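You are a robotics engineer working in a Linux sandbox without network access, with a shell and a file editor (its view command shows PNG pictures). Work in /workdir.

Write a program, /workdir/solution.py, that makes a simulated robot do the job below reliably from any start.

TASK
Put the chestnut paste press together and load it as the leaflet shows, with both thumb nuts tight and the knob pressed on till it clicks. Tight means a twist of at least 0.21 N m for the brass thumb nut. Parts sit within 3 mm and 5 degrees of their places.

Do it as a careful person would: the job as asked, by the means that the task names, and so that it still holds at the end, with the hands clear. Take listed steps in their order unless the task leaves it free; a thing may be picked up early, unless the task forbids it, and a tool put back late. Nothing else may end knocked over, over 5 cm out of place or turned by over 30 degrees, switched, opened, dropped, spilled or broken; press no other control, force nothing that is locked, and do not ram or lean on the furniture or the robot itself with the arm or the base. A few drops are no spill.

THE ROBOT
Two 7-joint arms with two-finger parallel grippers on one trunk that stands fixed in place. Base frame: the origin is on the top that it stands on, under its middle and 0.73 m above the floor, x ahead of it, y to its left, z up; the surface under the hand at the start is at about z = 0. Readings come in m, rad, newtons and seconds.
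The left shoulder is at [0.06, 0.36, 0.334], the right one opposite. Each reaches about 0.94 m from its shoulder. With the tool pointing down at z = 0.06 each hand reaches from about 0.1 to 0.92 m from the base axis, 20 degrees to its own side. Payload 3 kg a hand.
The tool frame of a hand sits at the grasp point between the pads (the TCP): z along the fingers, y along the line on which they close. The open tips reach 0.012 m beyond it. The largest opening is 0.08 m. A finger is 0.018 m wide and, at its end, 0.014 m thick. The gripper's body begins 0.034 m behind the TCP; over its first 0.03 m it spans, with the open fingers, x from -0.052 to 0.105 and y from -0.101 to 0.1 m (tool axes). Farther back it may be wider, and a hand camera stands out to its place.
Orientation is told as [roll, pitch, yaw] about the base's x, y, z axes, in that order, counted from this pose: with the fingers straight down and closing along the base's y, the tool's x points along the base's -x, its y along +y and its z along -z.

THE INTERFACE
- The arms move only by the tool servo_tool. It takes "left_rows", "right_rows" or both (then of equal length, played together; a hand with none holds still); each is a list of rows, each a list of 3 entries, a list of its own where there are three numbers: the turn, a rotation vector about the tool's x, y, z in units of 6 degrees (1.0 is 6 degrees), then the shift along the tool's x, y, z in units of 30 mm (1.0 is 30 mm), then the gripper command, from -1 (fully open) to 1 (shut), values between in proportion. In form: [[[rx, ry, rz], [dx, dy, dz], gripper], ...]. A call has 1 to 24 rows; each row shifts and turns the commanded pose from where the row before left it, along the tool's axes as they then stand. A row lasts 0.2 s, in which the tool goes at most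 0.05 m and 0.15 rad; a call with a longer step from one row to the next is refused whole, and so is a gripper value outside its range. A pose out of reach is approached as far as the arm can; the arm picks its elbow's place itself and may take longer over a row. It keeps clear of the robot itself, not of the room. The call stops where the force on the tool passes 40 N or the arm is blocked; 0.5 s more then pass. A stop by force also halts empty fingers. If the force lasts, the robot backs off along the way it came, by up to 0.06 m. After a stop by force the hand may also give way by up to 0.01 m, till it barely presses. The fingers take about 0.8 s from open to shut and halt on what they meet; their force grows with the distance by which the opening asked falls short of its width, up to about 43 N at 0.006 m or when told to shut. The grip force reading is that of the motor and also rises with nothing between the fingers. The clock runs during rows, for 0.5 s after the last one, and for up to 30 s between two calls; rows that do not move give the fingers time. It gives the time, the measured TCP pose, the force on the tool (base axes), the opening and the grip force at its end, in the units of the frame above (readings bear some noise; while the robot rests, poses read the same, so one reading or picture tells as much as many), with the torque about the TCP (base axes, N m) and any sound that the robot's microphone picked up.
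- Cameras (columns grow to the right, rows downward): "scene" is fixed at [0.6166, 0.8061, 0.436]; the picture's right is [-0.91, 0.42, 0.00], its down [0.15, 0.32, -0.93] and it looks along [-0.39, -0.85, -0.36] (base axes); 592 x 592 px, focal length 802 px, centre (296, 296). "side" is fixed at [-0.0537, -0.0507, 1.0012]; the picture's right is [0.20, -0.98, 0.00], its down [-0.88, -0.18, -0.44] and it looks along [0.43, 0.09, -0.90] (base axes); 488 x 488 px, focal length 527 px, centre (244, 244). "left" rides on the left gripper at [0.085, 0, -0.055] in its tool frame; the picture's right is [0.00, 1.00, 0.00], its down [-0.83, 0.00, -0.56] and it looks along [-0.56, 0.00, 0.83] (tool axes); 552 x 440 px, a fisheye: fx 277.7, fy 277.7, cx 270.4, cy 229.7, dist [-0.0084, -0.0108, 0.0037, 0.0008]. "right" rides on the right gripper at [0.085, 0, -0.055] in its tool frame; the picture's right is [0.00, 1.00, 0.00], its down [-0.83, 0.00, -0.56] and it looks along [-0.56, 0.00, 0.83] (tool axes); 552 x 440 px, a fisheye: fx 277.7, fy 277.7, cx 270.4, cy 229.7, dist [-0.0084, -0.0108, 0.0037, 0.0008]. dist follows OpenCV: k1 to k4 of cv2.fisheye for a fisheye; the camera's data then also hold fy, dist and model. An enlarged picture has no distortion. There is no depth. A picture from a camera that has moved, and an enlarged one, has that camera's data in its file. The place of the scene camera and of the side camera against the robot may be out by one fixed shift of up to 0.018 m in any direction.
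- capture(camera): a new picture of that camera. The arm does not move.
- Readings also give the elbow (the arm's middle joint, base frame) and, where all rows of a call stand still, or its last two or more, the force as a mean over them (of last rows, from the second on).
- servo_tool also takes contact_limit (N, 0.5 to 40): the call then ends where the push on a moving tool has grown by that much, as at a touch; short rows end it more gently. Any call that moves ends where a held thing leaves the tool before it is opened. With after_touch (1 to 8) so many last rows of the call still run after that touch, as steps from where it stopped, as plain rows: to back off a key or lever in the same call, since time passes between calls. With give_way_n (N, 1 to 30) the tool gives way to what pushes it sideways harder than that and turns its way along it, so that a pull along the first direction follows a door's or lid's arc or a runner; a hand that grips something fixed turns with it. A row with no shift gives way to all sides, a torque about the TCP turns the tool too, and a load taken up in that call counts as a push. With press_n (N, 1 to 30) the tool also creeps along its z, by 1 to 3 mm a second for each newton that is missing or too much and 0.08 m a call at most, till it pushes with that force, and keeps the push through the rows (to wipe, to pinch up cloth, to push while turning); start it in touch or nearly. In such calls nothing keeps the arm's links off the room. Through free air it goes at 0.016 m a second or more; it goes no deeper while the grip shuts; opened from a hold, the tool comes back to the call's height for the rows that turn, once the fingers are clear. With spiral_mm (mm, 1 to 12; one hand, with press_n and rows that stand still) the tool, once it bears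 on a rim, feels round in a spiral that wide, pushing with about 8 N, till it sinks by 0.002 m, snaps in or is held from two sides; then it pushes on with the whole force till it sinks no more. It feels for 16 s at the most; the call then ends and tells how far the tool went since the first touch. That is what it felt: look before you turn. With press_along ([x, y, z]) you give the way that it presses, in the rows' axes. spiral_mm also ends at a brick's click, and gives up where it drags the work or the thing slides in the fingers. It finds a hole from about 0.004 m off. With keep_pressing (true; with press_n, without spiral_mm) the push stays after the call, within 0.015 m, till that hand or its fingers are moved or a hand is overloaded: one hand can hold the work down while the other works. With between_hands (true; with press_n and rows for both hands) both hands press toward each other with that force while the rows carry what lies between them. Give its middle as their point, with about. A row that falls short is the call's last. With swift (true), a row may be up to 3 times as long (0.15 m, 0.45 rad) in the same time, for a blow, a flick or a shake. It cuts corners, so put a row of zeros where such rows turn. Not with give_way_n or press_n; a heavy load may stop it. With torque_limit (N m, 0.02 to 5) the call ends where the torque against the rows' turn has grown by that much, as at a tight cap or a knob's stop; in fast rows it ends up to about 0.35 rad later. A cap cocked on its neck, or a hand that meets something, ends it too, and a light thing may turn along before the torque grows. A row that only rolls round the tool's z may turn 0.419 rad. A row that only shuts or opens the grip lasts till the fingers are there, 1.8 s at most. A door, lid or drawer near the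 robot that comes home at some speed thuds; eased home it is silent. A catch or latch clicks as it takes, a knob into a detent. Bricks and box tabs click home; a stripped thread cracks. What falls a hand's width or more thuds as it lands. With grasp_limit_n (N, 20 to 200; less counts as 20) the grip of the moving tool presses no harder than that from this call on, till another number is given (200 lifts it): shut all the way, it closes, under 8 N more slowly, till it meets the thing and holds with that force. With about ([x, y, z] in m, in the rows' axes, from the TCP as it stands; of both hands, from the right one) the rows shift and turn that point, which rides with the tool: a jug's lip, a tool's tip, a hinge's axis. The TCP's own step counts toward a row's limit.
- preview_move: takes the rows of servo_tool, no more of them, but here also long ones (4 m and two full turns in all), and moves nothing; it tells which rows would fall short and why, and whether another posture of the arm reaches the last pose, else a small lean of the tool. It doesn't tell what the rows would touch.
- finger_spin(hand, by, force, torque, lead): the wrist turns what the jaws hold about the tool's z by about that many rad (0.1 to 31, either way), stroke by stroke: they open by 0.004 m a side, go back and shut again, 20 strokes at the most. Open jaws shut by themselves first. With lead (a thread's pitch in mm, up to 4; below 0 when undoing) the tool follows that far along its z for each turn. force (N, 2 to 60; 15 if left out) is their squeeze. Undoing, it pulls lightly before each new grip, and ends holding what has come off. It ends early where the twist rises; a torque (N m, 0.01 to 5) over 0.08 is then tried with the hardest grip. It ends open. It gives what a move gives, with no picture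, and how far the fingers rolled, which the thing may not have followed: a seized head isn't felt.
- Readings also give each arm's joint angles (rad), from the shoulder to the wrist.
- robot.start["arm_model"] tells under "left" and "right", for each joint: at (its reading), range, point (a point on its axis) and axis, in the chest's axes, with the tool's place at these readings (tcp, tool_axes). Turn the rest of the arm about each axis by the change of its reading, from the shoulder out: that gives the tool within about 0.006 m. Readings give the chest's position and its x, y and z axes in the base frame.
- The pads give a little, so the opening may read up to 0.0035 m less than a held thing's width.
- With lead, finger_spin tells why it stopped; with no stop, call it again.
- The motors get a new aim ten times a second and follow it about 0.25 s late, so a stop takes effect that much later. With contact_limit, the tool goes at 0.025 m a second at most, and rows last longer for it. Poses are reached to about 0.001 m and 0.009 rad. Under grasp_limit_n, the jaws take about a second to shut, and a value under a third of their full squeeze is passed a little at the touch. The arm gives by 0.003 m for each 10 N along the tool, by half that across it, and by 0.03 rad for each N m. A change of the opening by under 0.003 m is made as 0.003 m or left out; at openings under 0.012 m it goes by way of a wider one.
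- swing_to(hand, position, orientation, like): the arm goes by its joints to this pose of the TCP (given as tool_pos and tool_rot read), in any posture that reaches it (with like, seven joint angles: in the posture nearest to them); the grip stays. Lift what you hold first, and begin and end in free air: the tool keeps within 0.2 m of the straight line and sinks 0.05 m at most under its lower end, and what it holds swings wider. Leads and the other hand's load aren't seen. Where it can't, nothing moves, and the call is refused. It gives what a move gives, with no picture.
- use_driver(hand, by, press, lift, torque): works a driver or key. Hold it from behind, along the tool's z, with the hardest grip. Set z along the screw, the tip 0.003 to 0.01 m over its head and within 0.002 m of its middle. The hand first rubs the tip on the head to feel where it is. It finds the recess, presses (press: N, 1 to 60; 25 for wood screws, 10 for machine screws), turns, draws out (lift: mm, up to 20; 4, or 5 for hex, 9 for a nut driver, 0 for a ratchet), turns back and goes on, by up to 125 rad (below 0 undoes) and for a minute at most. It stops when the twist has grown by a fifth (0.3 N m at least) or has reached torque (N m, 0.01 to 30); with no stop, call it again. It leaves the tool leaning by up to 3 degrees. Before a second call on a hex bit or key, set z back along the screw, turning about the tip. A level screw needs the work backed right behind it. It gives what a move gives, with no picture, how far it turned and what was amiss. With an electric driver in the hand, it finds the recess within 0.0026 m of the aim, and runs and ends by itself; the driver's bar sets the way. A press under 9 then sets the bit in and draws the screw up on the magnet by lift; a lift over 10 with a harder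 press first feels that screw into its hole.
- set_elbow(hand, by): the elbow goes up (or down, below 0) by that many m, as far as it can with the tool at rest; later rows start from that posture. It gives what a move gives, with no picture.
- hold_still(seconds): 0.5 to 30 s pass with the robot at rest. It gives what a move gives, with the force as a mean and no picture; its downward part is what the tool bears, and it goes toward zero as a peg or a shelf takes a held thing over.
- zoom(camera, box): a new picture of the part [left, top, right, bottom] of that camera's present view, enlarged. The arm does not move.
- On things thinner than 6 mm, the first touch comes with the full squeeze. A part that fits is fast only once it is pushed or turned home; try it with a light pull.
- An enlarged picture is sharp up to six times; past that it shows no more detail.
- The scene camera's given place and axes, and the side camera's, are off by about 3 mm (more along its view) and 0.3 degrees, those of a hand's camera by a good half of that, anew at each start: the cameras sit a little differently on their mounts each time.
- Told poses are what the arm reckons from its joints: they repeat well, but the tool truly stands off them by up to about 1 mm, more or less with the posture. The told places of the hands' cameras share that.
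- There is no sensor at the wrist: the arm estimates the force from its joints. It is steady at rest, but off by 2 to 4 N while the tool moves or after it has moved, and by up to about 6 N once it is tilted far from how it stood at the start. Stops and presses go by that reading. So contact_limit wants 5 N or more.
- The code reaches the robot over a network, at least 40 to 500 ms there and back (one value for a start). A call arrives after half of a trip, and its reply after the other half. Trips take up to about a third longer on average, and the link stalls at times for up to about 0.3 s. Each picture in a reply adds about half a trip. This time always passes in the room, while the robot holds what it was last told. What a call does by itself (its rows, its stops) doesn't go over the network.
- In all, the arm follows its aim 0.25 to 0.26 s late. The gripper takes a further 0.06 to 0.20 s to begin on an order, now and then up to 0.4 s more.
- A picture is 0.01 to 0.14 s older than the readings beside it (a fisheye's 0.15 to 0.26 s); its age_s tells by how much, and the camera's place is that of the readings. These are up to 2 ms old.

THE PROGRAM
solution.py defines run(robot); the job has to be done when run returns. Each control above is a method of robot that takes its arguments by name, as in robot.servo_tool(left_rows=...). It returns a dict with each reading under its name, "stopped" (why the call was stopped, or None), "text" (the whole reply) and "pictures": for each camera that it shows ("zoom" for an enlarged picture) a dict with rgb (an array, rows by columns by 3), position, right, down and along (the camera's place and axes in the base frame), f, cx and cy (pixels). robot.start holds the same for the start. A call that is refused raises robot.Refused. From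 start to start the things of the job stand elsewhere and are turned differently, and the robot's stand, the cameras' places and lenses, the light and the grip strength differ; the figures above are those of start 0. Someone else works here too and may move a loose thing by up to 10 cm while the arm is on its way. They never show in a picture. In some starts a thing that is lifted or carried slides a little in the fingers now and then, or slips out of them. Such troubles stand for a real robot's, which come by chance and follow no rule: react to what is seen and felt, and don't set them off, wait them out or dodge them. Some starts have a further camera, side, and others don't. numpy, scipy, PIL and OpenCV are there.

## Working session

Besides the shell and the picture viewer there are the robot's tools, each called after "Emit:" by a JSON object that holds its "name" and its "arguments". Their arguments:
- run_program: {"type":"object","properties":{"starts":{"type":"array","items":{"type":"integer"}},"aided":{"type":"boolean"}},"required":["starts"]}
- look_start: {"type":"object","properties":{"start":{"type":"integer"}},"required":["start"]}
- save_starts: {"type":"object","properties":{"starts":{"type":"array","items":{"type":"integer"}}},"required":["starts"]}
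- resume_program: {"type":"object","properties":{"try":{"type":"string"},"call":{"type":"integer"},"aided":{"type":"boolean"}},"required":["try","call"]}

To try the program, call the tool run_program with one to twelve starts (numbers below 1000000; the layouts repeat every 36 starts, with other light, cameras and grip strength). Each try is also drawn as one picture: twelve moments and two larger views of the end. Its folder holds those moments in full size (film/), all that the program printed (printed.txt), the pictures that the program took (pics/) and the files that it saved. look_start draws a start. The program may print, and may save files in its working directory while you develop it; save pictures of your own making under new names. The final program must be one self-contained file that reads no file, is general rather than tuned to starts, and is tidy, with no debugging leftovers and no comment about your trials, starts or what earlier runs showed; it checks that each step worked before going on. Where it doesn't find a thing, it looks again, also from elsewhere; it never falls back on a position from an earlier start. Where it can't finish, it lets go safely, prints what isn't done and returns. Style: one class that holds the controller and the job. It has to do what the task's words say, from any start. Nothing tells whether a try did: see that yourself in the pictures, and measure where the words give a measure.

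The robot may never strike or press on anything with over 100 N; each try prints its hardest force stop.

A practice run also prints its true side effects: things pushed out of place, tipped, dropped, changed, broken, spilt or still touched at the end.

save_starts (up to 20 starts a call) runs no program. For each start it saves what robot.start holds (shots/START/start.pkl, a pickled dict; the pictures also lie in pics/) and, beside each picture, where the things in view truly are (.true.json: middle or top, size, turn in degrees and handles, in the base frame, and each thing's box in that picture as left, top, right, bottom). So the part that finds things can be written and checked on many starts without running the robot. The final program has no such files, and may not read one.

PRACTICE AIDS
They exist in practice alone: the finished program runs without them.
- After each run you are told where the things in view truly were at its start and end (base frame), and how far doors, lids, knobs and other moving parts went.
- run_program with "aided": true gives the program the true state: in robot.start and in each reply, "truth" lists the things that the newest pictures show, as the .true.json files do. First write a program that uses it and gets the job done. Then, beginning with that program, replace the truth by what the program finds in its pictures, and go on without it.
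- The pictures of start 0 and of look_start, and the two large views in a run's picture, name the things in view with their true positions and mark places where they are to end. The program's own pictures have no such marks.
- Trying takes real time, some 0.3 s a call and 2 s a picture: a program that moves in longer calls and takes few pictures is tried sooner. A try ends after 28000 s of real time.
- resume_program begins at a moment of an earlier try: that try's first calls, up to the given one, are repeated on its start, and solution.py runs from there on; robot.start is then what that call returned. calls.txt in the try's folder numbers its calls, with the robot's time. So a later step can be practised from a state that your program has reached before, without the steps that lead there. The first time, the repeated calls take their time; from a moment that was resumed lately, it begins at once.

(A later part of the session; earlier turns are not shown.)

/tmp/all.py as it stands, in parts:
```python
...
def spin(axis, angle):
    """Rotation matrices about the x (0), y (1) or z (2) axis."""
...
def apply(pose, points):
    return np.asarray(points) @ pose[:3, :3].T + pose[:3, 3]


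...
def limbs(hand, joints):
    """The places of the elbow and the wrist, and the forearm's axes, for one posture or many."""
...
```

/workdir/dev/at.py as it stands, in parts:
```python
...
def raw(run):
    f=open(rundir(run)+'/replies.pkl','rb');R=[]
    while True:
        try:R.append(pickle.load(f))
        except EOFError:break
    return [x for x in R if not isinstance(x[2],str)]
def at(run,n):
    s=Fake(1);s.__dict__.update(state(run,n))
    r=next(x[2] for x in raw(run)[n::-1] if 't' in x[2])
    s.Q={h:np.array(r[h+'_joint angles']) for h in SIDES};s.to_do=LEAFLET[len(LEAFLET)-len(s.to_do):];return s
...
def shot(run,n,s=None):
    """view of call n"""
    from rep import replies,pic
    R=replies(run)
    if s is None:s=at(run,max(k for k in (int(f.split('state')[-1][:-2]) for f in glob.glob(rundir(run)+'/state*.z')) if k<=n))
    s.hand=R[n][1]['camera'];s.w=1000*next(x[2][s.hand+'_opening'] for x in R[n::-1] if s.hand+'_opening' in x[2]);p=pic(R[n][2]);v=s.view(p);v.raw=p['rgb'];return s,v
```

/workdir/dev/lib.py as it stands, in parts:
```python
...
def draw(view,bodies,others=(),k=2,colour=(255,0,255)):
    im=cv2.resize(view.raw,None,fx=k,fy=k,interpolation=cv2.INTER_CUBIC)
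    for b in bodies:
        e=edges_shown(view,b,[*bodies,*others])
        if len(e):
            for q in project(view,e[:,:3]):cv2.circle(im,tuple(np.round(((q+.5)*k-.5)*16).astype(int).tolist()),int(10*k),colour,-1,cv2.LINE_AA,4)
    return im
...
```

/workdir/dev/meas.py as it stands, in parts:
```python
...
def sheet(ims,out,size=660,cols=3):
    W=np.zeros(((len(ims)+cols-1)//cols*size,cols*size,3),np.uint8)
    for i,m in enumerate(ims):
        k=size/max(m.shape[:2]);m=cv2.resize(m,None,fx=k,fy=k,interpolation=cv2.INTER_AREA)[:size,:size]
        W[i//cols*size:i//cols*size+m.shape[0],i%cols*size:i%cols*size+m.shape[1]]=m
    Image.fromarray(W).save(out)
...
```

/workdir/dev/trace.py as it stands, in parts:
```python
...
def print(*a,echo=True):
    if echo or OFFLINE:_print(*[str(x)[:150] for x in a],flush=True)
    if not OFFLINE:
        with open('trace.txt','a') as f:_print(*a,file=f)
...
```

```bash
cd /workdir && cat src/f_find.py; cat dev/trace.py; cat dev/at.py; cat dev/log.sh; cat dev/lib.py
```

```text
# ----------------------------------------------------------------------------------------------
# Finding parts and obstacles
# ----------------------------------------------------------------------------------------------

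def looks(probe, brightness, greenness, warmth, holder=0, leans=(), shiny=False, usual=0.65):
    """The ranges of a part's tints on a circle (radius, z) on top of it, the height of the holder
    on which it may wait, and the other leans at which it may come to rest. A shiny part may also
    be white with glare."""
    return Record(probe=circle(*probe, count=9), rests=sorted({0, holder}), leans=np.multiply(leans, DEG),
                  shiny=shiny, usual=usual, ranges=np.array([brightness, greenness, warmth]).T)


PALE = (-0.3, 1), (-0.1, -0.04), (-0.1, 0.2)
WOOD = (-1.2, 0), (-0.21, -0.11), (0.2, 0.8)
BRASS = (-1, 1), (0.02, 0.13), (0.3, 0.85)
LOOKS = {
    "base": looks((46, 18), *PALE),
    "cup": looks((12, 2.4), (-1, 1), (-0.12, -0.04), (-0.1, 0.12), leans=[180]),
    "shelf": looks((23, 8), *WOOD, holder=15),
    "die": looks((23, 16), *BRASS, leans=[120, 180], shiny=True),
    "ring": looks((23.5, 7), (-1.2, 0), (-0.45, -0.27), (0.6, 1.2)),
    "barrel": looks((22, 50), (-0.6, 0.6), (-0.05, 0.02), (-0.1, 0.08), leans=[90], usual=0.4),
    "paste": looks((10, 35), (-0.8, 0.3), (-0.07, 0), (0.45, 0.85), holder=4, leans=[10, 90]),
    "piston": looks((13, 12), *PALE, leans=[102]),
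    "sleeve": looks((6.8, 82), *PALE, holder=12, leans=[90]),
    "bar": looks((14, 10), *WOOD, holder=15),
    "bush": looks((11, 18), *PALE, leans=[62, 90, 180]),
    "nut": looks((9.5, 14), *BRASS, leans=[90, 180], shiny=True),
    "knob": looks((10, 23), (-1.8, -0.35), (-0.12, -0.06), (-0.08, 0.12), leans=[62, 90, 180]),
}
PRESS_SPREAD = (2, 2, 1, 0.2, 0.2, 1)
SEAT_PLAY = lattice((2.4, 2.4, 0), 0.25)


def tint_match(view, kind, probes):
    """How well the colour on some circles of points suits a kind of part, from 0 to 1."""
    if kind not in view.matches:
        off = (view.tints - np.clip(view.tints, *LOOKS[kind].ranges)) * np.float32([4, 40, 10])
        glare = (view.rgb[..., 0] > 235) * np.float32(0.8 * LOOKS[kind].shiny)
        view.matches = {kind: np.maximum(np.exp(-(off ** 2).sum(2)), glare)}
    return sample(view.matches[kind], project(view, probes)).mean(-1)


def likeness(views, body, others=()):
    """How well edges and colour in the pictures bear a body out, from 0 to 1."""
    total, count, tints = 0, 0, []
    for view in views:
        edges = edges_shown(view, body, others)
        if len(edges):
            total += agreement(view, edges, np.zeros((1, 3)), 0)[0, 0]
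            count += len(edges)
            probe = apply(body.pose, LOOKS[body.kind].probe)
            probe = probe[in_sight(view, probe)]
            tints += [tint_match(view, body.kind, probe)] if len(probe) > 2 else []
    if not tints:
        return 0
    return total / (count + 0.03 * len(SHAPES[body.kind].creases)) * np.sqrt((max(tints) + np.mean(tints)) / 2)


def rough_places(views, kind, lean, places, spacing, count):
    """The likeliest of some places for a part that rests at a lean, as poses."""
    on_side = FALLEN < lean < UPSIDE_DOWN
    yaws = range(0, 180, 5) if SHAPES[kind].slab else range(0, 360, 8 if on_side else 45 if 0 < lean < FALLEN else 360)
    stances = [resting(kind, lean, yaw * DEG) for yaw in yaws]
    probe = (circle(3, apply(stances[0], (0, 0, SHAPES[kind].height / 2))[2], count=9) if on_side
             else apply(stances[0], LOOKS[kind].probe))
    seen = [in_sight(view, places + probe.mean(0)) for view in views]
    tints = np.zeros(len(places))
    for view, part in zip(views, seen):
        tints[part] = np.maximum(tints[part], tint_match(view, kind, places[part, None] + probe))
    sums = np.zeros((len(stances), 2, len(places)))
    patches = places[:, 0] // 120 * 100 + places[:, 1] // 120
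    for view, part in zip(views, seen):
        part = part & (tints > 0.45)
        for patch in np.unique(patches[part]):
            some = np.flatnonzero(part & (patches == patch))
            middle = places[some].mean(0)
            for stance, total in zip(stances, sums):
                edges = edges_seen(Record(kind=kind, pose=shifted(stance, middle)), view.eye[:3, 3])
                edges = edges[np.linspace(0, len(edges) - 1, 120).astype(int)]
                total[:, some] += agreement(view, edges, places[some] - middle, spacing / 2)
    scores = np.sqrt(tints) * sums[:, 0] / (sums[:, 1] + 20)
    best, poses = scores.max(0), []
    while len(poses) < count and best.max(initial=0) > 0.02:
        at = best.argmax()
        poses.append(shifted(stances[scores[:, at].argmax()], places[at]))
        best[norm(places[:, :2] - places[at, :2]) < 12] = 0
    return poses


def find(views, kind, allowed, rests):
    """The parts of a kind that may be on the allowed cells of the map, resting at a height and a lean."""
    found = []
    for z, lean in rests:
        stride = 2 if SHAPES[kind].slab or (lean and allowed.sum() > 5000) else 1
        places = cell_middles(z)[::stride, ::stride][allowed[::stride, ::stride]]
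        for pose in rough_places(views, kind, lean, places, stride * CELL, 4):
            body = Record(kind=kind, pose=pose)
            spread = (3, 3, 3, 4, 4, 0) if lean else (3, 3, 2, 0, 0, 3 if SHAPES[kind].slab else 0)
            fit(views, [group([body], spread)], reaches=(2, 2, 1.5, 1, 1))
            body.likeness = likeness(views, body) / (1 + ((body.pose[2, 3] + 1 - pose[2, 3]) / 18) ** 2)
            found.append(body)
    return found


def settled(part):
    """A part's pose, brought onto the table or its holder if it was seen close to one of them."""
    lowest = corners_of(part.kind, part.pose)[:, 2].min() if lean_of(part.pose) > 4 * DEG else part.pose[2, 3]
    sag = min((rest - lowest for rest in LOOKS[part.kind].rests), key=abs)
    return raised(part.pose, sag if sag > -5 else 0)


def sighted(view, part, others, least):
    """A part's pose as one close picture shows it; None if its likeness there is under least,
    unless its edges alone leave no doubt."""
    seen = Record(kind=part.kind, pose=part.pose)
    if in_sight(view, apply(part.pose, LOOKS[part.kind].probe)).sum() < 5:
        return part.pose
    seen.pose = shifted(seen.pose, best_shift(view, [seen], lattice((8, 8, 0), 0.5), others))
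    lean = 3 if part.kind == "paste" or lean_of(part.pose) > 4 * DEG else 0.3
    fit([view], [group([seen], (3, 3, 2, lean, lean, 2 if SHAPES[part.kind].slab else 0))], others)
    if likeness([view], seen, others) > least * LOOKS[part.kind].usual or support(view, [seen], others) > 0.5:
        return settled(seen)
    return None


def press_in(view, press, reach, others=()):
    """A press as one close picture shows it: the whole within reach of where it was, and each part
    within the play of its seat."""
    kept = moved_press(press, press[0].pose)
    shift = best_shift(view, kept, lattice((reach, reach, 0), reach / 8), others, reach / 12)
    slid = moved_press(press, shifted(press[0].pose, shift))
    for whole in (kept, slid):
        fit([view], [group(whole, PRESS_SPREAD)], others, reaches=(1.2, 0.9, 0.6, 0.45))
    seen = slid if support(view, slid, others) > 1.1 * support(view, kept, others) + 0.02 else kept
    for part in seen[:0:-1]:
        part.pose = shifted(part.pose, best_shift(view, [part], SEAT_PLAY, [*seen, *others], 0.2, 1))
    plays = [group([part], play_of(part.kind)) for part in seen[1:]]
    fit([view], [group(seen, PRESS_SPREAD), *plays], others, reaches=(0.6, 0.45, 0.3, 0.25, 0.2, 0.2))
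    return seen


def play_of(kind):
    lean = 1.5 if kind in ("paste", "piston", "knob") else 0
    return 0.5, 0.5, 0.4, lean, lean, 0.3 if SHAPES[kind].slab else 0


def table_mask(view):
    _, greenness, warmth = view.tints.transpose(2, 0, 1)
    mask = (abs(greenness) < 0.035) & (abs(warmth) < 0.22) & (view.rgb.max(2) < 220) & (view.open > 0)
    return cv2.morphologyEx(mask.astype(np.uint8), cv2.MORPH_OPEN, np.ones((5, 5), np.uint8))


def carved_heights(views):
    """How high things may be at most: where a picture shows the table, all in front of it is free."""
    heights = np.full(MAP_SIZE, TALLEST, np.float32)
    masks = [table_mask(view) for view in views]
    for z in (0, 8, 16, 25, 35, 50, 65, 80, 100, 125, 150, 180, 220):
        for view, mask in zip(views, masks):
            unknown = heights == TALLEST
            heights[unknown] = np.where(sample(mask, project(view, cell_middles(z)[unknown])), z, TALLEST)
    return heights


def room_of(views, holders):
    """The bare table, the walls and the window sill, the leaflets that lean back, and lesser things,
    among them the holders that are known already."""
    heights = carved_heights(views)
    x, y, _ = cell_middles(0).transpose(2, 0, 1)
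    bare = heights == 0
    ahead = (x > ROBOT_FRONT) & ~bare
    leaning = ahead & cv2.morphologyEx((~bare).astype(np.uint8), cv2.MORPH_OPEN, np.ones((85, 85))).astype(bool)
    leaning = grown(leaning, 12) & ahead
    foot = np.maximum.accumulate(np.where(leaning, -np.inf, x), 0)
    ramps = np.where(leaning, np.minimum(heights - LEAFLET_SLOPE * x, 12 - LEAFLET_SLOPE * foot), -np.inf)
    heights[leaning] = np.minimum(np.maximum.accumulate(ramps, 0) + LEAFLET_SLOPE * x, TALLEST)[leaning]
    heights[~ahead] = 0
    back = x[bare.sum(1) > 40].max()
    walls = (x > back - 5) | (y < y[:, bare.sum(0) > 15].min() + 5)
    heights[walls & (y > MAP_CORNER[1] + 20)] = 2000
    ground = ~leaning & ~walls
    return Record(heights=heights, brink=back - SILL_DEPTH, bare=bare, leaning=leaning, lesser=ahead & ground,
                  holders=holders, within=grown(bare, 90) & ground & (robot_heights() == 0))


def mask_leaflets(view, room):
    some = room.leaning & grown(room.bare, 170) & (room.heights <= TALLEST)
    points = cell_middles(0)[some] + np.outer(room.heights[some], (0, 0, 1))
    pixels = np.round(project(view, points)).astype(int)
    pixels = pixels[((pixels >= 0) & (pixels < view.lens.size)).all(1)]
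    cover = np.zeros_like(view.open)
    cover[pixels[:, 1], pixels[:, 0]] = 1
    view.open[cv2.morphologyEx(cover, cv2.MORPH_CLOSE, np.ones((15, 15))) > 0] = 0
    view.fields = {}


def footprint(body, margin):
    heights = np.zeros(MAP_SIZE, np.float32)
    stamp_part(heights, body.kind, raised(body.pose, 1))
    return grown(heights > 0, margin)


def take_out(room, part):
    """Takes a part out of the room's map and lowers what it rests on to the height of a holder."""
    own = footprint(part, 6)
    if corners_of(part.kind, part.pose)[:, 2].min() > 3 or part.kind == "paste":
        _, labels = cv2.connectedComponents(room.lesser.astype(np.uint8))
        room.holders |= room.lesser & np.isin(labels, labels[own]) & footprint(part, 60)
    else:
        room.bare |= own
    np.minimum(room.heights, HOLDER_TOP, out=room.heights, where=room.lesser & grown(room.holders, 10))
    room.heights[own & (room.heights <= TALLEST)] = 0


# ======================= development tracer =======================
import zlib as _z, base64 as _b, pickle as _pk, time as _tm, os as _os, sys as _sys
np.set_printoptions(suppress=True, precision=1, linewidth=200)
_NAMES={'press base':'base','catch cup':'cup','barrel shelf':'shelf','perforated die':'die','red seal ring':'ring','clear barrel':'barrel','chestnut paste roll':'paste','piston':'piston','long sleeve':'sleeve','top bar':'bar','guide bush':'bush','brass thumb nut':'nut','round knob':'knob'}
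_print=print
def print(*a,echo=True):
    if echo or OFFLINE:_print(*[str(x)[:150] for x in a],flush=True)
    if not OFFLINE:
        with open('trace.txt','a') as f:_print(*a,file=f)
class _Rec:
    def __init__(s,robot,n=0):
        s.r=robot;s.Refused=robot.Refused;s.start=robot.start;s.n=n;s.truth=[];s.f=open('replies.pkl','wb') if not OFFLINE else None;s.keep('start',{},robot.start)
    def keep(s,name,kw,r):
        if isinstance(r,dict) and r.get('pictures'):s.truth=r.get('truth') or []
        if s.f:
            if isinstance(r,dict):
                r={k:v for k,v in r.items() if k!='arm_model'}
                r['pictures']={k:{**p,'rgb':None} for k,p in (r.get('pictures') or {}).items()};r.pop('text',None)
            _pk.dump((name,kw,r),s.f);s.f.flush()
    def __getattr__(s,name):
        def call(**kw):
            try:r=getattr(s.r,name)(**kw)
            except s.Refused as e:s.keep(name,kw,str(e));print('   REFUSED',name,str(e)[:200],echo=False);raise
            s.n+=1;s.keep(name,kw,r);return r
        return call
class Traced(Job):
    def say(s,*a): print(f"#{s.robot.n} {s.readings['t']:.0f}s",*a,echo=False)
    def true(s,body):
        c=apply(body.pose,(0,0,SHAPES[body.kind].height/2));T=[t for t in s.robot.truth if _NAMES.get(t['name'])==body.kind]
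        if not T:return None,None
        t=min(T,key=lambda t:norm(np.array(t['centre'])*1000-c));return c-np.array(t['centre'])*1000,t
    def err(s,body):
        e,t=s.true(body)
        if e is None:return ''
        y=f" dyaw {(yaw_of(body.pose)/DEG-t['yaw']+90)%180-90:.1f}" if SHAPES[body.kind].slab else ''
        return f"ERR {body.kind} {e@s.pose()[:3,:3]*(1,1,-1)} lean {lean_of(body.pose)/DEG:.1f}/{t['tilt']}{y}"
    def command(s,name,**kw):
        try:return super().command(name,**kw)
        finally:
            r=s.readings;f=_sys._getframe(1);names=[]
            while f and f.f_code.co_name not in('carry_out','run'):
                if f.f_code.co_name not in('play','<genexpr>','glide','lift','command'):names.append(f.f_code.co_name)
                f=f.f_back
            names=[n for i,n in enumerate(names) if n not in names[:i]]
            s.say('  .',s.hand[0],'<'.join(names[:2]),s.pose()[:3,3],f"u={s.underside():.1f}" if s.load else '',f"w={s.opening():.1f}",'F',np.array(r[s.hand+'_contact_force']),f"tq {r[s.hand+'_wrist_torque'][2]}" if 'roll' in names else '',('STOP '+r['stopped'][r['stopped'].find(':')+1:][:60]) if r['stopped'] else '',('HEARD '+str(r['heard'])) if r.get('heard') else '')
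    def survey(s):
        t=_tm.process_time();super().survey()
        s.say('SURVEY cpu %.0f'%(_tm.process_time()-t),'base',s.press[0].pose[:2,3],round(yaw_of(s.press[0].pose)/DEG),' '.join(f"{p.kind}({p.pose[0,3]:.0f},{p.pose[1,3]:.0f}{'' if lean_of(p.pose)<.07 else ',L%.0f'%(lean_of(p.pose)/DEG)}):{p.likeness:.2f}" for p in s.loose))
    def plan_room(s,step,part,options):
        t=_tm.process_time();Traced.quiet=True;p=super().plan_room(step,part,options);Traced.quiet=False
        s.say('PLAN ROOM',None if not p else p.part.kind if p.part else f"drag {p.pick.hand} {p.pick.tool[:3,3]} {p.pick.tool[:3,2]} by {p.way} to {p.end[:2,3]} {yaw_of(p.end)/DEG:.0f}",'cpu %.0f'%(_tm.process_time()-t));return p
    def plan(s,step,part,reserved=False):
        t=_tm.process_time();p=super().plan(step,part,reserved)
        if getattr(Traced,'quiet',0):return p
        s.say('PLAN',step.kind,'cost %.1f'%p.cost,'' if p.cost==np.inf else f"{p.pick.hand} tilt {lean_of(p.pick.tool@frame(rotation=FINGERS_DOWN))/DEG:.0f} pick {p.pick.cost:.1f} put {p.put.cost:.1f} {'' if p.final else 'RELAY'+str(p.put.stance[:2,3])}",'cpu %.0f'%(_tm.process_time()-t));return p
    def carry_out(s,step):
        s.say('=====',step.kind)
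        if s.robot.f:open(f'state{s.robot.n}.z','wb').write(_z.compress(_pk.dumps((s.robot.n,{k:v for k,v in s.__dict__.items() if k not in('robot','readings','last','survey','free_hand','get_ready')}))))
        if len(LEAFLET)-len(s.to_do)>=ONLY:raise _Enough()
        return super().carry_out(step)
    def advance(s):
        try:return super().advance()
        except Exception as e:
            if not isinstance(e,(RuntimeError,s.robot.Refused)):
                import traceback;print('BUG',traceback.format_exc(),echo=False);print('BUG')
            raise
    def hover(s,way):
        ok=super().hover(way)
        s.say('  . hover ok' if ok else 'HOVER refused',s.hand[0],way.tool[:3,3],'%.1f'%way.cost,way.high,way.low)
        return ok
    def look_at(s,points):
        s.last=super().look_at(points);return s.last
    def sight_part(s,part):
        p0=part.pose.copy()
        try:super().sight_part(part)
        finally:s.say('PART',part.kind,'moved',part.pose[:3,3]-p0[:3,3],'like %.2f'%likeness([s.last],part,s.loose+s.press),s.err(part))
    def sight_load(s,view,others):
        g=s.load.grasp.copy();s.held=Record(kind=s.load.part.kind,pose=view.tool@inverse(g));before=s.err(s.held)
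        try:s.held=super().sight_load(view,others);return s.held
        finally:s.say('LOAD',s.held.kind,'change',(inverse(s.load.grasp)-inverse(g))[:3,3],turn_between(g,s.load.grasp)/DEG,'sup %.2f'%support(view,[s.held],others),s.err(s.held),'| prior',before[4:])
    def sight_press(s,points,reach):
        p0=s.press[0].pose.copy()
        try:super().sight_press(points,reach)
        finally:
            g=next(p for p in s.press if p.kind==s.load.step.gates[0][0]);a,b=s.true(s.held)[0],s.true(g)[0]
            s.say('PRESS',reach,'moved',s.press[0].pose[:3,3]-p0[:3,3],'%.1f'%((yaw_of(s.press[0].pose)-yaw_of(p0))/DEG),'sup %.2f'%support(s.last,s.press,[s.held]),s.err(g),'' if a is None or b is None else f"REL {(a-b)@s.pose()[:3,:3]}")
    def sight_seat(s,step):
        p=super().sight_seat(step)
        s.say('SEAT',step.kind,*(('sup %.2f'%p.support,'off',p.pose[:3,3]-s.seat_of(step)[:3,3],s.err(p)) if p else ['NONE']));return p
RESUME=None
ONLY=99
class _Enough(BaseException):pass
OFFLINE=False
def run(robot):
    if RESUME:
        n,state=_pk.loads(_z.decompress(_b.b64decode(RESUME)));job=Traced.__new__(Traced);job.__dict__.update(state);job.robot=_Rec(robot,n);job.readings=robot.start
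        job.to_do=LEAFLET[len(LEAFLET)-len(job.to_do):];job.get_ready=lambda:None
    else:job=Traced(_Rec(robot))
    try:job.run()
    except _Enough:pass
    job.say('END cpu %.0f'%_tm.process_time())
import sys;sys.path.insert(0,'/workdir/dev')
from plantest2 import *
from rep import state,rundir
import pickle
def raw(run):
    f=open(rundir(run)+'/replies.pkl','rb');R=[]
    while True:
        try:R.append(pickle.load(f))
        except EOFError:break
    return [x for x in R if not isinstance(x[2],str)]
def at(run,n):
    s=Fake(1);s.__dict__.update(state(run,n))
    r=next(x[2] for x in raw(run)[n::-1] if 't' in x[2])
    s.Q={h:np.array(r[h+'_joint angles']) for h in SIDES};s.to_do=LEAFLET[len(LEAFLET)-len(s.to_do):];return s
def resurvey(run,n):
    """views of the survey that ended at call n, with the present code"""
    from rep import replies,pic
    s=at(run,n);R=replies(run);wide=[];close=[]
    for i in range(n,0,-1):
        if R[i][0]=='capture':
            s.hand=R[i][1]['camera'];s.w=80
            for L,j in((wide,i),(close,i+1)):p=pic(R[j][2]);v=s.view(p);v.raw=p['rgb'];L.append(v)
            if len(wide)==6:break
    return s,wide,close
def shot(run,n,s=None):
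    """view of call n"""
    from rep import replies,pic
    R=replies(run)
    if s is None:s=at(run,max(k for k in (int(f.split('state')[-1][:-2]) for f in glob.glob(rundir(run)+'/state*.z')) if k<=n))
    s.hand=R[n][1]['camera'];s.w=1000*next(x[2][s.hand+'_opening'] for x in R[n::-1] if s.hand+'_opening' in x[2]);p=pic(R[n][2]);v=s.view(p);v.raw=p['rgb'];return s,v
#!/bin/bash
# compact log of a run: dev/log.sh 024 [pattern]
grep -v '   \. ' /workdir/runs/$1*/trace.txt -h | grep -E "${2:-.}" | sed -E 's/ +/ /g; s/\[ /[/g; s/ \| prior.*//' | cut -c1-${W:-150}
import pickle,sys,time,os,json,glob
_src=''.join(open('/workdir/src/'+f).read()+'\n' for f in sorted(os.listdir('/workdir/src')) if f.endswith('.py') and f<'h')
exec(compile(_src,'/tmp/all.py','exec'));open('/tmp/all.py','w').write(_src)
from PIL import Image
np.set_printoptions(suppress=True,precision=2,linewidth=170)
NAMES={'press base':'base','catch cup':'cup','barrel shelf':'shelf','perforated die':'die','red seal ring':'ring','clear barrel':'barrel','chestnut paste roll':'paste','piston':'piston','long sleeve':'sleeve','top bar':'bar','guide bush':'bush','brass thumb nut':'nut','round knob':'knob'}
def tpose(t):
    k=NAMES[t['name']];c=np.array(t['centre'])*1000
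    return upright((c[0],c[1],(c[2]-SHAPES[k].height/2+t['foot_top_z'][0]*1000)/2),t['yaw']*DEG)
_a=34.2*DEG;_M=np.array([[0,1,0],[-np.cos(_a),0,-np.sin(_a)],[-np.sin(_a),0,np.cos(_a)]]).T
TOLD={'left':frame((85.8,-.75,-55.3),_M),'right':frame((84.65,-.75,-55.3),_M)}
def mkview(p,h,r,mount=None):
    v=view_of(p,told_eye(p)@inverse(TOLD[h]),TOLD[h] if mount is None else mount[h]);v.hand=h;v.raw=p['rgb']
    if mount is not None:mask_hand(v,r[h+'_opening']*1000)
    return v
def mounts(V): return {h:shifted(TOLD[h],-mount_error(mkview(p,h,r))) for k,h,p,r in V if k=='open'}
def survey(st):
    V=pickle.load(open(f'/workdir/runs/008_start{st}/views.pkl','rb'));T=[]
    for k,h,p,r in V:
        for t in r['truth']:
            if not any(u['name']==t['name'] and norm(np.subtract(u['centre'],t['centre']))<.01 for u in T):T.append(t)
    return V,T
def draw(view,bodies,others=(),k=2,colour=(255,0,255)):
    im=cv2.resize(view.raw,None,fx=k,fy=k,interpolation=cv2.INTER_CUBIC)
    for b in bodies:
        e=edges_shown(view,b,[*bodies,*others])
        if len(e):
            for q in project(view,e[:,:3]):cv2.circle(im,tuple(np.round(((q+.5)*k-.5)*16).astype(int).tolist()),int(10*k),colour,-1,cv2.LINE_AA,4)
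    return im
def sheet(ims,size=550,cols=3,out='/workdir/pics/a.png',tags=None):
    W=np.zeros(((len(ims)+cols-1)//cols*size,cols*size,3),np.uint8)
    for i,m in enumerate(ims):
        k=size/max(m.shape[:2]);m=cv2.resize(m,None,fx=k,fy=k,interpolation=cv2.INTER_AREA)[:size,:size].copy()
        if tags:cv2.putText(m,str(tags[i]),(4,14),0,.5,(255,255,0),1)
        W[i//cols*size:i//cols*size+m.shape[0],i%cols*size:i%cols*size+m.shape[1]]=m
    Image.fromarray(W).save(out)
def closeups(runs=('012','013','016','022')):
    M=mounts(survey(0)[0])
    for run in runs:
        for tag,h,p,s,tr in pickle.load(open(f'/workdir/runs/{run}_start0/shots.pkl','rb')):
            yield tag,mkview(p,h,s,M),[Record(kind=t['kind'],pose=t['pose'].copy()) for t in tr]
def layout(st):
    T=[]
    for f in glob.glob(f'/workdir/shots/{st}/pics/*.true.json'):
        d=json.load(open(f));d=d if isinstance(d,list) else d.get('things',d)
        for t in d:
            if not any(u['name']==t['name'] and norm(np.subtract(u['centre'],t['centre']))<.01 for u in T):T.append(t)
    return T
```

```bash
cd /workdir && grep -n "^#6[2-8][0-9] " runs/045_start9/trace.txt | sed -E 's/ +/ /g' | cut -c1-190 | head -80
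```

```text
665:#620 966s . l roll<screw_down [351. 241.7 182.4] w=37.8 F [2.1 0.2 1.5] tq -0.1 
666:#621 967s . l screw_down<fit_in [352. 240.5 186.5] w=37.8 F [ 0.3 -1.1 0.4] 
667:#622 968s . l grip<screw_down [350.6 241.8 185.7] w=26.7 F [-4.6 3.4 1.1] 
668:#623 972s . l roll<screw_down [351.8 239.6 184.7] w=26.7 F [ 0.1 -8.2 1.2] tq 0.0 
669:#624 973s . l grip<screw_down [351.7 239.6 184.6] w=37.5 F [ 0.6 -2.5 0.7] 
670:#625 976s . l roll<screw_down [351.6 240.6 185.3] w=37.5 F [ 0.4 -1.3 0.6] tq -0.08 
671:#626 977s . l screw_down<fit_in [352.3 240.3 184.8] w=37.5 F [ 0.9 -1. 0.6] 
672:#627 978s . l grip<screw_down [351.2 241.9 184.3] w=27.3 F [-1. 2.3 1.1] 
673:#628 981s . l roll<screw_down [351.4 239.6 183.4] w=27.3 F [-2.6 -5.5 1.6] tq -0.06 
674:#629 982s . l grip<screw_down [351.3 239.6 183.3] w=38.1 F [ 1.7 -1. 0.6] 
675:#630 986s . l roll<screw_down [352.6 240.6 183.8] w=38.1 F [ 0.4 -1.7 1.1] tq -0.1 
676:#631 986s . l screw_down<fit_in [351.6 240.5 184.3] w=38.1 F [ 0.4 -1.3 1.4] 
677:#632 988s . l grip<screw_down [350.5 241.5 183.4] w=27.3 F [-2. 3.3 2. ] 
678:#633 991s . l roll<screw_down [351.6 239.4 183. ] w=27.0 F [ 1.6 -4.6 0.9] tq -0.01 
679:#634 992s . l grip<screw_down [351.5 239.4 182.9] w=38.1 F [ 1.1 -0.2 1.1] 
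680:#635 996s . l roll<screw_down [351.7 241.3 183.3] w=38.1 F [ 1.1 -1.2 0.9] tq -0.03 
681:#636 997s . l screw_down<fit_in [351.7 240.2 183.1] w=38.1 F [-0.1 -1.1 1. ] 
682:#637 998s . l grip<screw_down [351.1 241.7 182.6] w=27.0 F [-2.3 4.9 1.7] 
683:#638 1001s . l roll<screw_down [350.7 240. 181.5] w=26.7 F [-2.1 -2.5 0.8] tq -0.01 
684:#639 1002s . l grip<screw_down [351.8 240.1 182.6] w=37.5 F [ 1.5 -1.3 1.1] 
685:#640 1005s . l roll<screw_down [352. 240.8 182. ] w=37.5 F [ 0.5 -1.4 1.9] tq 0.02 
686:#641 1006s . l screw_down<fit_in [352.1 240.5 182.9] w=37.5 F [ 0.5 -1.1 0.6] 
687:#642 1007s . l grip<screw_down [350.7 241.8 182.5] w=26.7 F [-2.9 3.1 2.2] 
688:#643 1010s . l roll<screw_down [351.9 239.1 181.8] w=26.7 F [ 2. -4.9 0.3] tq -0.09 
689:#644 1012s . l grip<screw_down [351.9 239.1 181.7] w=37.5 F [ 1. -0.1 -0.1] 
690:#645 1015s . l roll<screw_down [352.4 240.4 182.8] w=37.5 F [ 0.5 -1.5 1.1] tq -0.06 
691:#646 1016s . l screw_down<fit_in [352.4 240.2 182.8] w=37.5 F [ 0.2 -1.3 1.4] 
692:#647 1017s . l grip<screw_down [351.1 241.5 182.2] w=26.7 F [-2.4 3. 2.4] 
693:#648 1020s . l roll<screw_down [352.2 239.2 181.3] w=26.7 F [ 0.4 -5.6 0.4] tq -0.09 
694:#649 1022s . l grip<screw_down [352.1 239.2 181.2] w=37.5 F [-0.3 -0.2 0.8] 
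695:#650 1025s . l roll<screw_down [352.2 240.9 181.9] w=37.5 F [ 0.6 0. -0.1] tq -0.05 
696:#651 1026s . l screw_down<fit_in [352.2 240.9 181.8] w=37.5 F [ 0.6 -0.8 -0.1] 
697:#652 1027s . l grip<screw_down [350.6 241.3 181.2] w=26.7 F [-1.3 3.2 1.3] 
698:#653 1030s . l roll<screw_down [351.8 240.1 180.7] w=26.7 F [ 4.3 -3.1 -1.7] tq -0.02 
699:#654 1032s . l grip<screw_down [351.7 240.1 180.6] w=37.5 F [ 1. -0.9 0.5] 
700:#655 1035s . l roll<screw_down [352.2 240.6 184. ] w=37.5 F [ 1. -0.8 1. ] tq -0.21 
701:#656 1036s . l screw_down<fit_in [352.3 240.5 181.5] w=37.5 F [ 0.5 -1.1 0.8] 
702:#657 1037s . l grip<screw_down [350.8 242.2 181. ] w=26.7 F [-2.5 5.5 2.1] 
703:#658 1040s . l roll<screw_down [351.8 240.3 180.3] w=26.7 F [ 3.5 -4. 0.7] tq -0.06 
704:#659 1041s . l grip<screw_down [351.7 240.5 182.8] w=37.5 F [-0.2 -1.8 1.1] 
705:#660 1044s . l roll<screw_down [351.7 240.8 182.3] w=37.5 F [ 0.8 -1.4 0.4] tq -0.02 
706:#661 1045s . l screw_down<fit_in [351.7 240.2 182.3] w=37.5 F [ 1. -1.1 -0.1] 
707:#662 1046s . l grip<screw_down [351.5 241.9 181.7] w=26.7 F [-2.6 5.4 1.1] 
708:#663 1050s . l roll<screw_down [352.8 240.4 180.7] w=26.7 F [ 6.8 -3.7 0.7] tq -0.05 
709:#664 1051s . l grip<screw_down [352.8 240.4 180.6] w=37.5 F [ 1.2 -2.1 1.3] 
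710:#665 1055s . l roll<screw_down [352.4 240.4 182.1] w=37.5 F [ 0.1 -0.1 0.9] tq 0.05 
711:#666 1056s . l screw_down<fit_in [352.5 240.2 182.3] w=37.5 F [-0.4 -0.8 1. ] 
712:#667 1057s . l grip<screw_down [352.7 242.7 182.5] w=26.2 F [1.3 6.4 2.5] 
713:#668 1062s . l roll<screw_down [352.1 241.9 182.4] w=26.5 F [2. 2.1 1.1] tq -0.06 
714:#669 1063s . l grip<screw_down [352. 242. 182.3] w=38.3 F [ 0.8 -0.6 0.7] 
715:#670 1066s . l roll<screw_down [352.4 241.1 181.9] w=38.3 F [ 1.2 -1.3 1.4] tq -0.12 
716:#671 1067s . l screw_down<fit_in [352.5 240. 182.1] w=38.3 F [ 0.6 -0.8 1.7] 
717:#672 1068s . l grip<screw_down [351.7 240.9 181.8] w=26.7 F [-1.2 2.7 0.6] 
718:#673 1071s . l roll<screw_down [356.3 244.7 183.3] w=0.0 F [ 6.9 5.8 -5.9] tq 0.11 STOP the held thing left the tool; the commanded pose is now the 
719:#674 1072s . l grip<screw_down [355.4 246.2 181.4] w=37.8 F [ 1.6 3.8 -3.8] 
720:#675 1075s . l roll<screw_down [352.1 242.1 185.5] w=37.3 F [-13.5 -4.7 5.1] tq -0.51 
721:#676 1076s . l screw_down<fit_in [352.3 241.5 184.7] w=36.7 F [-14.9 -3. 13.1] 
722:#677 1077s . l grip<screw_down [355.2 241.2 182.2] w=0.0 F [ 1.4 -2. 0.8] 
724:#678 1079s . l grip<free_hand [354.3 242. 181.7] w=7.3 F [-2. 0.6 2.3] 
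725:#679 1081s . l rise<free_hand [354.6 242. 277. ] w=8.1 F [ 1.6 -0.9 0.5] 
726:#680 1083s . r swing_straight<swing [ 91.4 -808.1 746.8] w=20.0 F [ 0.4 -0.4 0.7] 
727:#681 1084s . l grip<survey [354.7 242. 276.7] w=79.4 F [ 1.3 -0.9 0.6] 
728:#682 1087s . l swing_straight<swing [418.7 520.9 366.7] w=79.4 F [ 0.1 -0.1 0.4] 
729:#683 1088s . l survey<advance [418.7 520.4 366.7] w=79.4 F [ 0.2 -0.2 0.5] 
730:#686 1090s . l swing_straight<swing [508.8 180.3 367. ] w=79.4 F [0.1 0.3 0.6] 
731:#687 1091s . l survey<advance [509. 180.3 366.9] w=79.4 F [0.3 0.1 0.1] 
```

```bash
cd /workdir && dev/py <<'EOF'
from plantest3 import *
s,v=shot('045_start7',359)
sheet([v.raw,draw(v,s.press)],700,2)
EOF
W=170 dev/log.sh 045_start7 | grep -n -A32 "===== bar" | head -70
```

```text
40:#178 361s ===== barrel
41-#178 361s PLAN barrel cost 2.7 right tilt 0 pick 1.1 put 1.1 cpu 1
42-#186 377s PART barrel moved [-0.1 -0. 0. ] like 0.51 ERR barrel [-0.5 0.2 -0. ] lean 0.3/0
43-#189 383s PART barrel moved [0. -0.1 0. ] like 0.40 ERR barrel [-0.3 0.2 0. ] lean 0.4/0
44-#197 399s LOAD barrel change [0.3 0.1 1. ] [0.2 -0.8 0. ] sup 0.49 ERR barrel [-0.8 -0.1 -0.4] lean 0.6/0
45-#197 399s PRESS 8 moved [-0.2 -0.4 -1.5] -0.1 sup 0.84 ERR die [0.2 0.6 -1.8] lean 0.1/0 REL [-1. -0.7 -1.4]
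46-#200 405s LOAD barrel change [-0.1 -0.1 0. ] [0. 0.1 -0. ] sup 0.50 ERR barrel [-0.4 0.1 -1.1] lean 0.6/1
47-#200 405s PRESS 3 moved [0.2 -0.2 0.5] -0.1 sup 0.73 ERR die [0.2 -0.1 -1. ] lean 0.1/0 REL [-0.7 0.2 0.2]
48-#211 424s SEAT barrel sup 0.56 off [0.1 -0.2 -1.8] ERR barrel [-0.2 0.6 -1.8] lean 0.3/0
49-#212 427s ===== paste
50-#212 427s PLAN paste cost 2.5 right tilt 0 pick 1.8 put 0.7 cpu 1
51-#217 433s PART paste moved [0.1 -1.1 0. ] like 0.72 ERR paste [0.6 0.7 -0.5] lean 1.2/0
52-#220 439s PART paste moved [0.1 -0.2 0. ] like 0.48 ERR paste [0.5 0.5 -0.5] lean 0.5/0
53-#234 462s LOAD paste change [0.1 -0.1 0.9] [0.1 -0.7 0. ] sup 0.64 ERR paste [0.8 -0.3 -0.6] lean 0.4/1
54-#234 462s PRESS 8 moved [0.5 -0.6 -1.8] 0.1 sup 0.75 ERR barrel [-1.5 1.1 -2.1] lean 0.0/0 REL [2.3 -1.4 -1.4]
55-#237 467s LOAD paste change [0.6 -0.1 -0.2] [-0. 0.1 0. ] sup 0.49 ERR paste [1.5 0.6 -0.2] lean 0.6/1
56-#237 467s PRESS 3 moved [-0.3 0.3 -0. ] -0.1 sup 0.77 ERR barrel [-1. 0.7 -2.1] lean 0.2/0 REL [2.5 -0.1 -1.9]
57-#249 488s SEAT paste sup 0.62 off [-0.6 0.8 -1.6] ERR paste [0.1 -0.1 -1.1] lean 0.7/0
58-#250 491s ===== piston
59-#250 491s PLAN piston cost 2.2 right tilt 0 pick 1.5 put 0.7 cpu 1
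60-#255 496s PART piston moved [0.4 -1.5 0. ] like 0.67 ERR piston [-1.1 0.3 -0.5] lean 0.1/0
61-#258 502s PART piston moved [0.1 -0.1 0. ] like 0.59 ERR piston [-1. 0.3 -0.5] lean 0.1/0
62-#266 517s LOAD piston change [0.2 0.2 0.8] [0.1 -0.2 0. ] sup 0.68 ERR piston [-0.2 0.5 -0.9] lean 0.3/0
63-#266 517s PRESS 8 moved [0. -1. -1.9] 0.1 sup 0.76 ERR barrel [-2. 0.1 -2.5] lean 0.1/0 REL [1.8 0.4 -1.6]
64-#269 524s LOAD piston change [0. -0.1 0. ] [-0. -0. 0.] sup 0.70 ERR piston [-0.4 0.2 -0.9] lean 0.4/0
65-#269 524s PRESS 3 moved [0.3 0.2 0.4] -0.1 sup 0.74 ERR barrel [0.1 -0.4 -1.7] lean 0.3/0 REL [-0.5 0.5 -0.8]
66-#279 541s SEAT piston sup 0.70 off [0.4 -0. -1.9] ERR piston [-1.1 0.4 -1.4] lean 0.1/0
67-#279 541s ===== sleeve
68-#279 541s PLAN sleeve cost 5.8 left tilt 0 pick 1.7 put 3.5 cpu 1
69-#279 541s PLAN sleeve cost 4.8 right tilt 0 pick 1.4 put 3.5 cpu 1
70-#284 551s PART sleeve moved [0.5 -1.2 0. ] like 0.82 ERR sleeve [-0. 0.9 0. ] lean 0.1/0
71-#287 557s PART sleeve moved [0.3 -0.2 0. ] like 0.46 ERR sleeve [0.3 0.7 -0. ] lean 0.2/0
72-#295 572s LOAD sleeve change [0.7 -0.3 1.2] [-0.2 -0.2 0. ] sup 0.79 ERR sleeve [-0.2 -0. -0.2] lean 0.4/0
--
86:#342 668s ===== bar
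87-#342 668s PLAN bar cost 3.2 right tilt 0 pick 1.2 put 2.0 cpu 0
88-#348 681s PART bar moved [0.5 -1.3 0. ] like 0.85 ERR bar [0.9 0.2 0. ] lean 0.3/0 dyaw 0.3
89-#351 687s PART bar moved [0.5 -0.1 0. ] like 0.75 ERR bar [0.4 0.3 -0. ] lean 0.3/0 dyaw 0.3
90-#359 703s LOAD bar change [-0.3 0. 1.1] [-0.1 0. -0. ] sup 0.83 ERR bar [0.4 0.5 -0.4] lean 0.2/0 dyaw -0.4
91-#359 703s PRESS 8 moved [0. 0. 0.] 0.0 sup 0.23 ERR base [0.7 0.3 0. ] lean 0.0/0 dyaw -0.4 REL [-0.3 0.3 0.4]
92-bar: the press is not where it was
93-#365 715s LOAD bar change [0.1 0. -0.1] [-0. 0.1 -0. ] sup 0.83 ERR bar [0.1 0.8 -0.6] lean 0.4/0 dyaw -0.3
94-#399 778s SURVEY cpu 20 base [293.2 70.7] 107 bar(449,-149):0.83 bush(301,-229):0.90 nut(476,-202):0.80 nut(207,-89):0.79 knob(378,-354):0.81
95:#399 778s ===== bar
96-#399 778s PLAN bar cost 29.1 left tilt 36 pick 10.8 put 0.8 RELAY[390. -210.] cpu 2
97-#404 808s PART bar moved [0.4 -0.9 0. ] like 0.86 ERR bar [-0.5 -0.1 0.4] lean 0.1/0 dyaw 0.2
98-#407 814s PART bar moved [0.7 0.1 0. ] like 0.70 ERR bar [0.1 -0.2 -0.1] lean 0.1/0 dyaw 0.1
99-bar: stopped in row 4 (left hand): the arm was blocked (forearm on something outside); the commanded pose is now the measured one
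100-#439 866s SURVEY cpu 22 base [293.2 70.7] 107 bar(449,-149):0.83 bush(301,-229):0.90 nut(476,-202):0.80 nut(207,-89):0.79 knob(378,-354):0.81
101:#439 866s ===== bar
102-#439 866s PLAN bar cost 33.1 right tilt 36 pick 14.0 put 1.0 RELAY[420. -240.] cpu 2
103-#444 898s PART bar moved [0.7 -1.1 0. ] like 0.84 ERR bar [-0.3 0.1 0.2] lean 0.1/0 dyaw 0.2
104-#447 904s PART bar moved [0.3 -0.2 0. ] like 0.69 ERR bar [-0.1 0.3 0.1] lean 0.1/0 dyaw 0.2
105-#457 926s LOAD bar change [-0.1 0. 0.5] [-0. -0.2 0.1] sup 0.82 ERR bar [0.6 -0.1 -0.7] lean 0.1/0 dyaw -0.0
106:#462 938s ===== bar
107-#462 938s PLAN bar cost 3.9 left tilt 0 pick 1.0 put 2.3 cpu 0
108-#471 956s PART bar moved [-0.8 -0.3 0.6] like 0.89 ERR bar [-1. 1.2 0. ] lean 0.3/0 dyaw -0.1
109-#474 962s PART bar moved [1.3 0.1 0. ] like 0.86 ERR bar [0.1 0.5 -0. ] lean 0.3/0 dyaw 0.0
110-#482 977s LOAD bar change [-0.3 0.3 0.5] [0.1 -0.4 -0.4] sup 0.84 ERR bar [0.9 -0.7 -0.6] lean 0.2/0 dyaw 0.2
111-#482 977s PRESS 8 moved [0.7 -0.7 -0.6] 0.1 sup 0.40 ERR base [0.1 -0.2 -0.6] lean 0.0/0 dyaw -0.1 REL [0.8 -0.5 0. ]
112-#485 983s LOAD bar change [-0. 0. 0.] [0.1 0. 0. ] sup 0.85 ERR bar [0.5 -1. -0.2] lean 0.3/0 dyaw 0.4
113-#485 983s PRESS 3 moved [0.3 -0. -0.1] -0.2 sup 0.65 ERR base [0.1 -0. -0.6] lean 0.1/0 dyaw -0.3 REL [0.4 -1. -0.4]
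114-#501 1011s SEAT bar sup 0.86 off [-0.1 0.7 -0.9] ERR bar [0.7 -0.4 -0.9] lean 0.2/0 dyaw -0.2
115-#502 1014s ===== bush
116-#502 1014s PLAN bush cost 3.3 left tilt 0 pick 0.7 put 2.6 cpu 1
117-#508 1024s PART bush moved [-0.2 -1. 0. ] like 0.83 ERR bush [-1.1 -0.8 -0. ] lean 0.0/0
118-#511 1030s PART bush moved [0.3 0.4 0. ] like 0.61 ERR bush [-0.6 -0.9 -0. ] lean 0.1/0
119-#519 1044s LOAD bush change [-0.5 0. 0.2] [0.1 -0.1 0. ] sup 0.62 ERR bush [0.4 -0.5 -0.8] lean 0.2/0
120-#519 1044s PRESS 8 moved [0.3 0.2 -0.7] -0.0 sup 0.82 ERR piston [0.3 0.2 -0.2] lean 0.4/0 REL [0. -0.6 0.6]
121-#521 1048s LOAD bush change [-0.1 -0. 0.1] [0.1 0.2 -0. ] sup 0.69 ERR bush [-0.3 -0.7 -0. ] lean 0.6/0
```

View /workdir/pics/a.png

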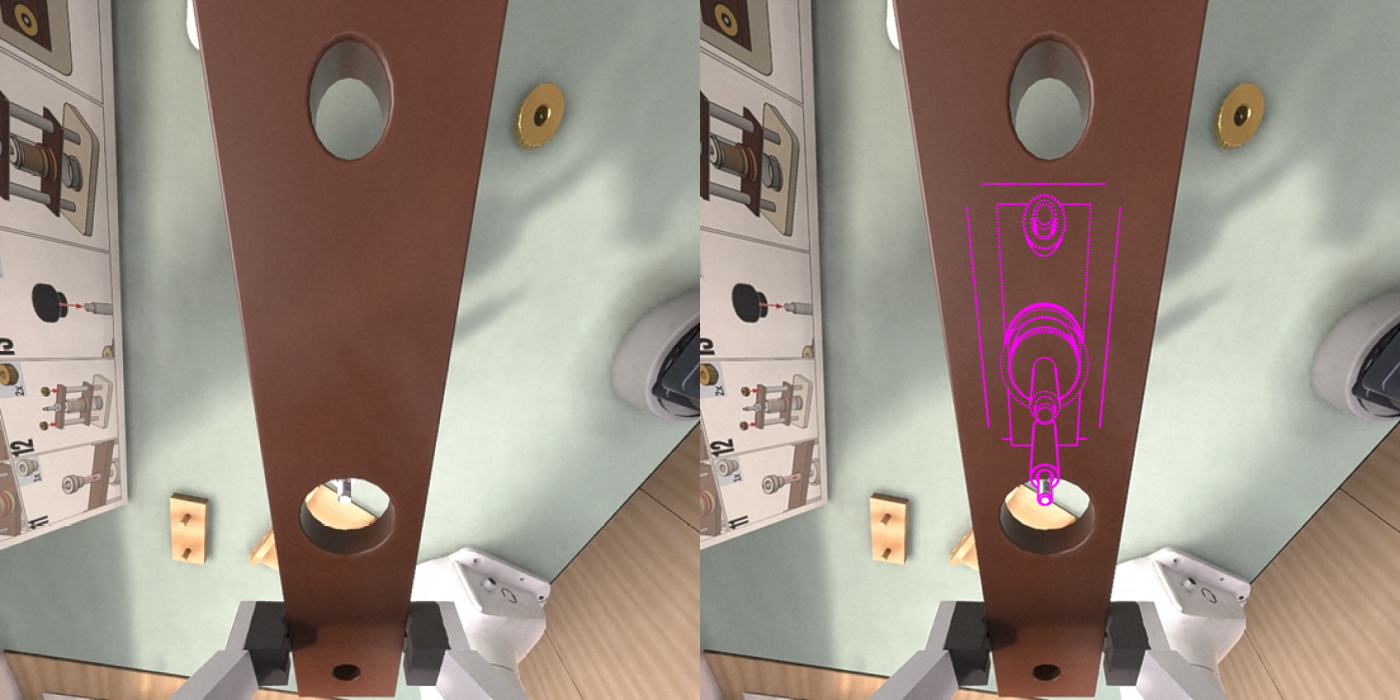

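```bash
cd /workdir && grep -E "^#4(0[3-9]|1[0-1]) " runs/045_start7/trace.txt | sed -E 's/ +/ /g' | cut -c1-190; dev/py <<'EOF'
from plantest3 import *
s=at('045_start7',399)
R=raw('045_start7')
for n in range(405,411):
    r=R[n][2]
    if 'left_joint angles' not in r: continue
    q=np.array(r['left_joint angles']);e,w,low=limbs('left',q)
    ax=low@spin(2,-q[4])
    print(n,q,r['stopped'] and r['stopped'][:40],e,w,'y5',ax[:,1],'z5',ax[:,2])
    for name,p in (('piston',apply(s.press[0].pose,(0,0,212))),('post',apply(s.press[0].pose,(62,0,178))),('post',apply(s.press[0].pose,(-62,0,178)))):
        print('   ',name,(p-w)@ax)
EOF
```

```text
#403 808s . hover ok l [ 487.4 -148.9 17. ] 10.8 [ 1.1 0.3 -0.1 2. -0.8 0.7 -1.6] [ 1.6 1. -0.7 1.9 -0.3 0.1 -1.6]
#404 808s PART bar moved [ 0.4 -0.9 0. ] like 0.86 ERR bar [-0.5 -0.1 0.4] lean 0.1/0 dyaw 0.2
#405 812s . l go_down<take [ 488. -149.4 70.9] w=45.5 F [ 2.9 -0.1 1.1] 
#406 814s . l go_down<take [ 487.8 -149.4 46.7] w=45.5 F [ 3.3 -1.5 1.2] 
#407 814s PART bar moved [0.7 0.1 0. ] like 0.70 ERR bar [ 0.1 -0.2 -0.1] lean 0.1/0 dyaw 0.1
#408 817s . l take [ 488. -155.1 35.8] w=45.5 F [ 1.4 -0.6 0.9] STOP the arm was blocked (forearm on something outside); the com 
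#409 818s . l grip<free_hand [ 488. -155.1 35.8] w=53.5 F [ 1.5 -0.5 0.9] 
#410 822s . l rise<free_hand [ 487.9 -155.2 281.1] w=53.5 F [ 2.7 -1.1 -0.7] 
#411 823s . l grip<survey [ 487.9 -155.4 280.9] w=79.5 F [ 2.8 -1.2 -0.6] 
405 [ 1.07  0.68 -0.18  1.89 -1.12  0.43 -1.18] None [198.83 138.71 530.01] [393.27 -67.34 257.98] y5 [ 0.75 -0.37  0.55] z5 [ 0.41 -0.39 -0.83]
    piston [  70.83 -151.67  -56.19]
    post [ 116.31 -205.77  -58.29]
    post [  34.64 -134.67    2.13]
406 [ 1.08  0.73 -0.2   1.85 -1.15  0.42 -1.14] None [202.27 127.69 514.14] [394.59 -71.13 235.31] y5 [ 0.73 -0.42  0.53] z5 [ 0.4  -0.36 -0.84]
    piston [  65.1  -146.22  -72.88]
    post [ 108.11 -202.36  -73.09]
    post [  28.69 -126.45  -15.58]
408 [ 1.1   0.77 -0.23  1.83 -1.14  0.39 -1.12] stopped in row 4 (left hand): the arm wa [201.25 119.99 504.6 ] [396.67 -73.88 224.44] y5 [ 0.73 -0.43  0.54] z5 [ 0.42 -0.35 -0.84]
    piston [  65.65 -143.59  -82.64]
    post [ 108.19 -200.07  -82.05]
    post [  28.3  -123.54  -26.05]
409 [ 1.1   0.77 -0.23  1.83 -1.14  0.39 -1.12] None [201.25 119.99 504.6 ] [396.67 -73.88 224.44] y5 [ 0.73 -0.43  0.54] z5 [ 0.42 -0.35 -0.84]
    piston [  65.65 -143.59  -82.64]
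    post [ 108.19 -200.07  -82.05]
    post [  28.3  -123.54  -26.05]
410 [ 0.99  0.29 -0.04  1.94 -0.82  0.69 -1.6 ] None [155.34 221.35 613.91] [364.14 -65.7  445.81] y5 [0.81 0.03 0.59] z5 [ 0.47 -0.64 -0.61]
    piston [ 204.03 -190.28   21.62]
    post [ 261.36 -222.72   -4.09]
    post [ 182.95 -197.83   88.69]
```

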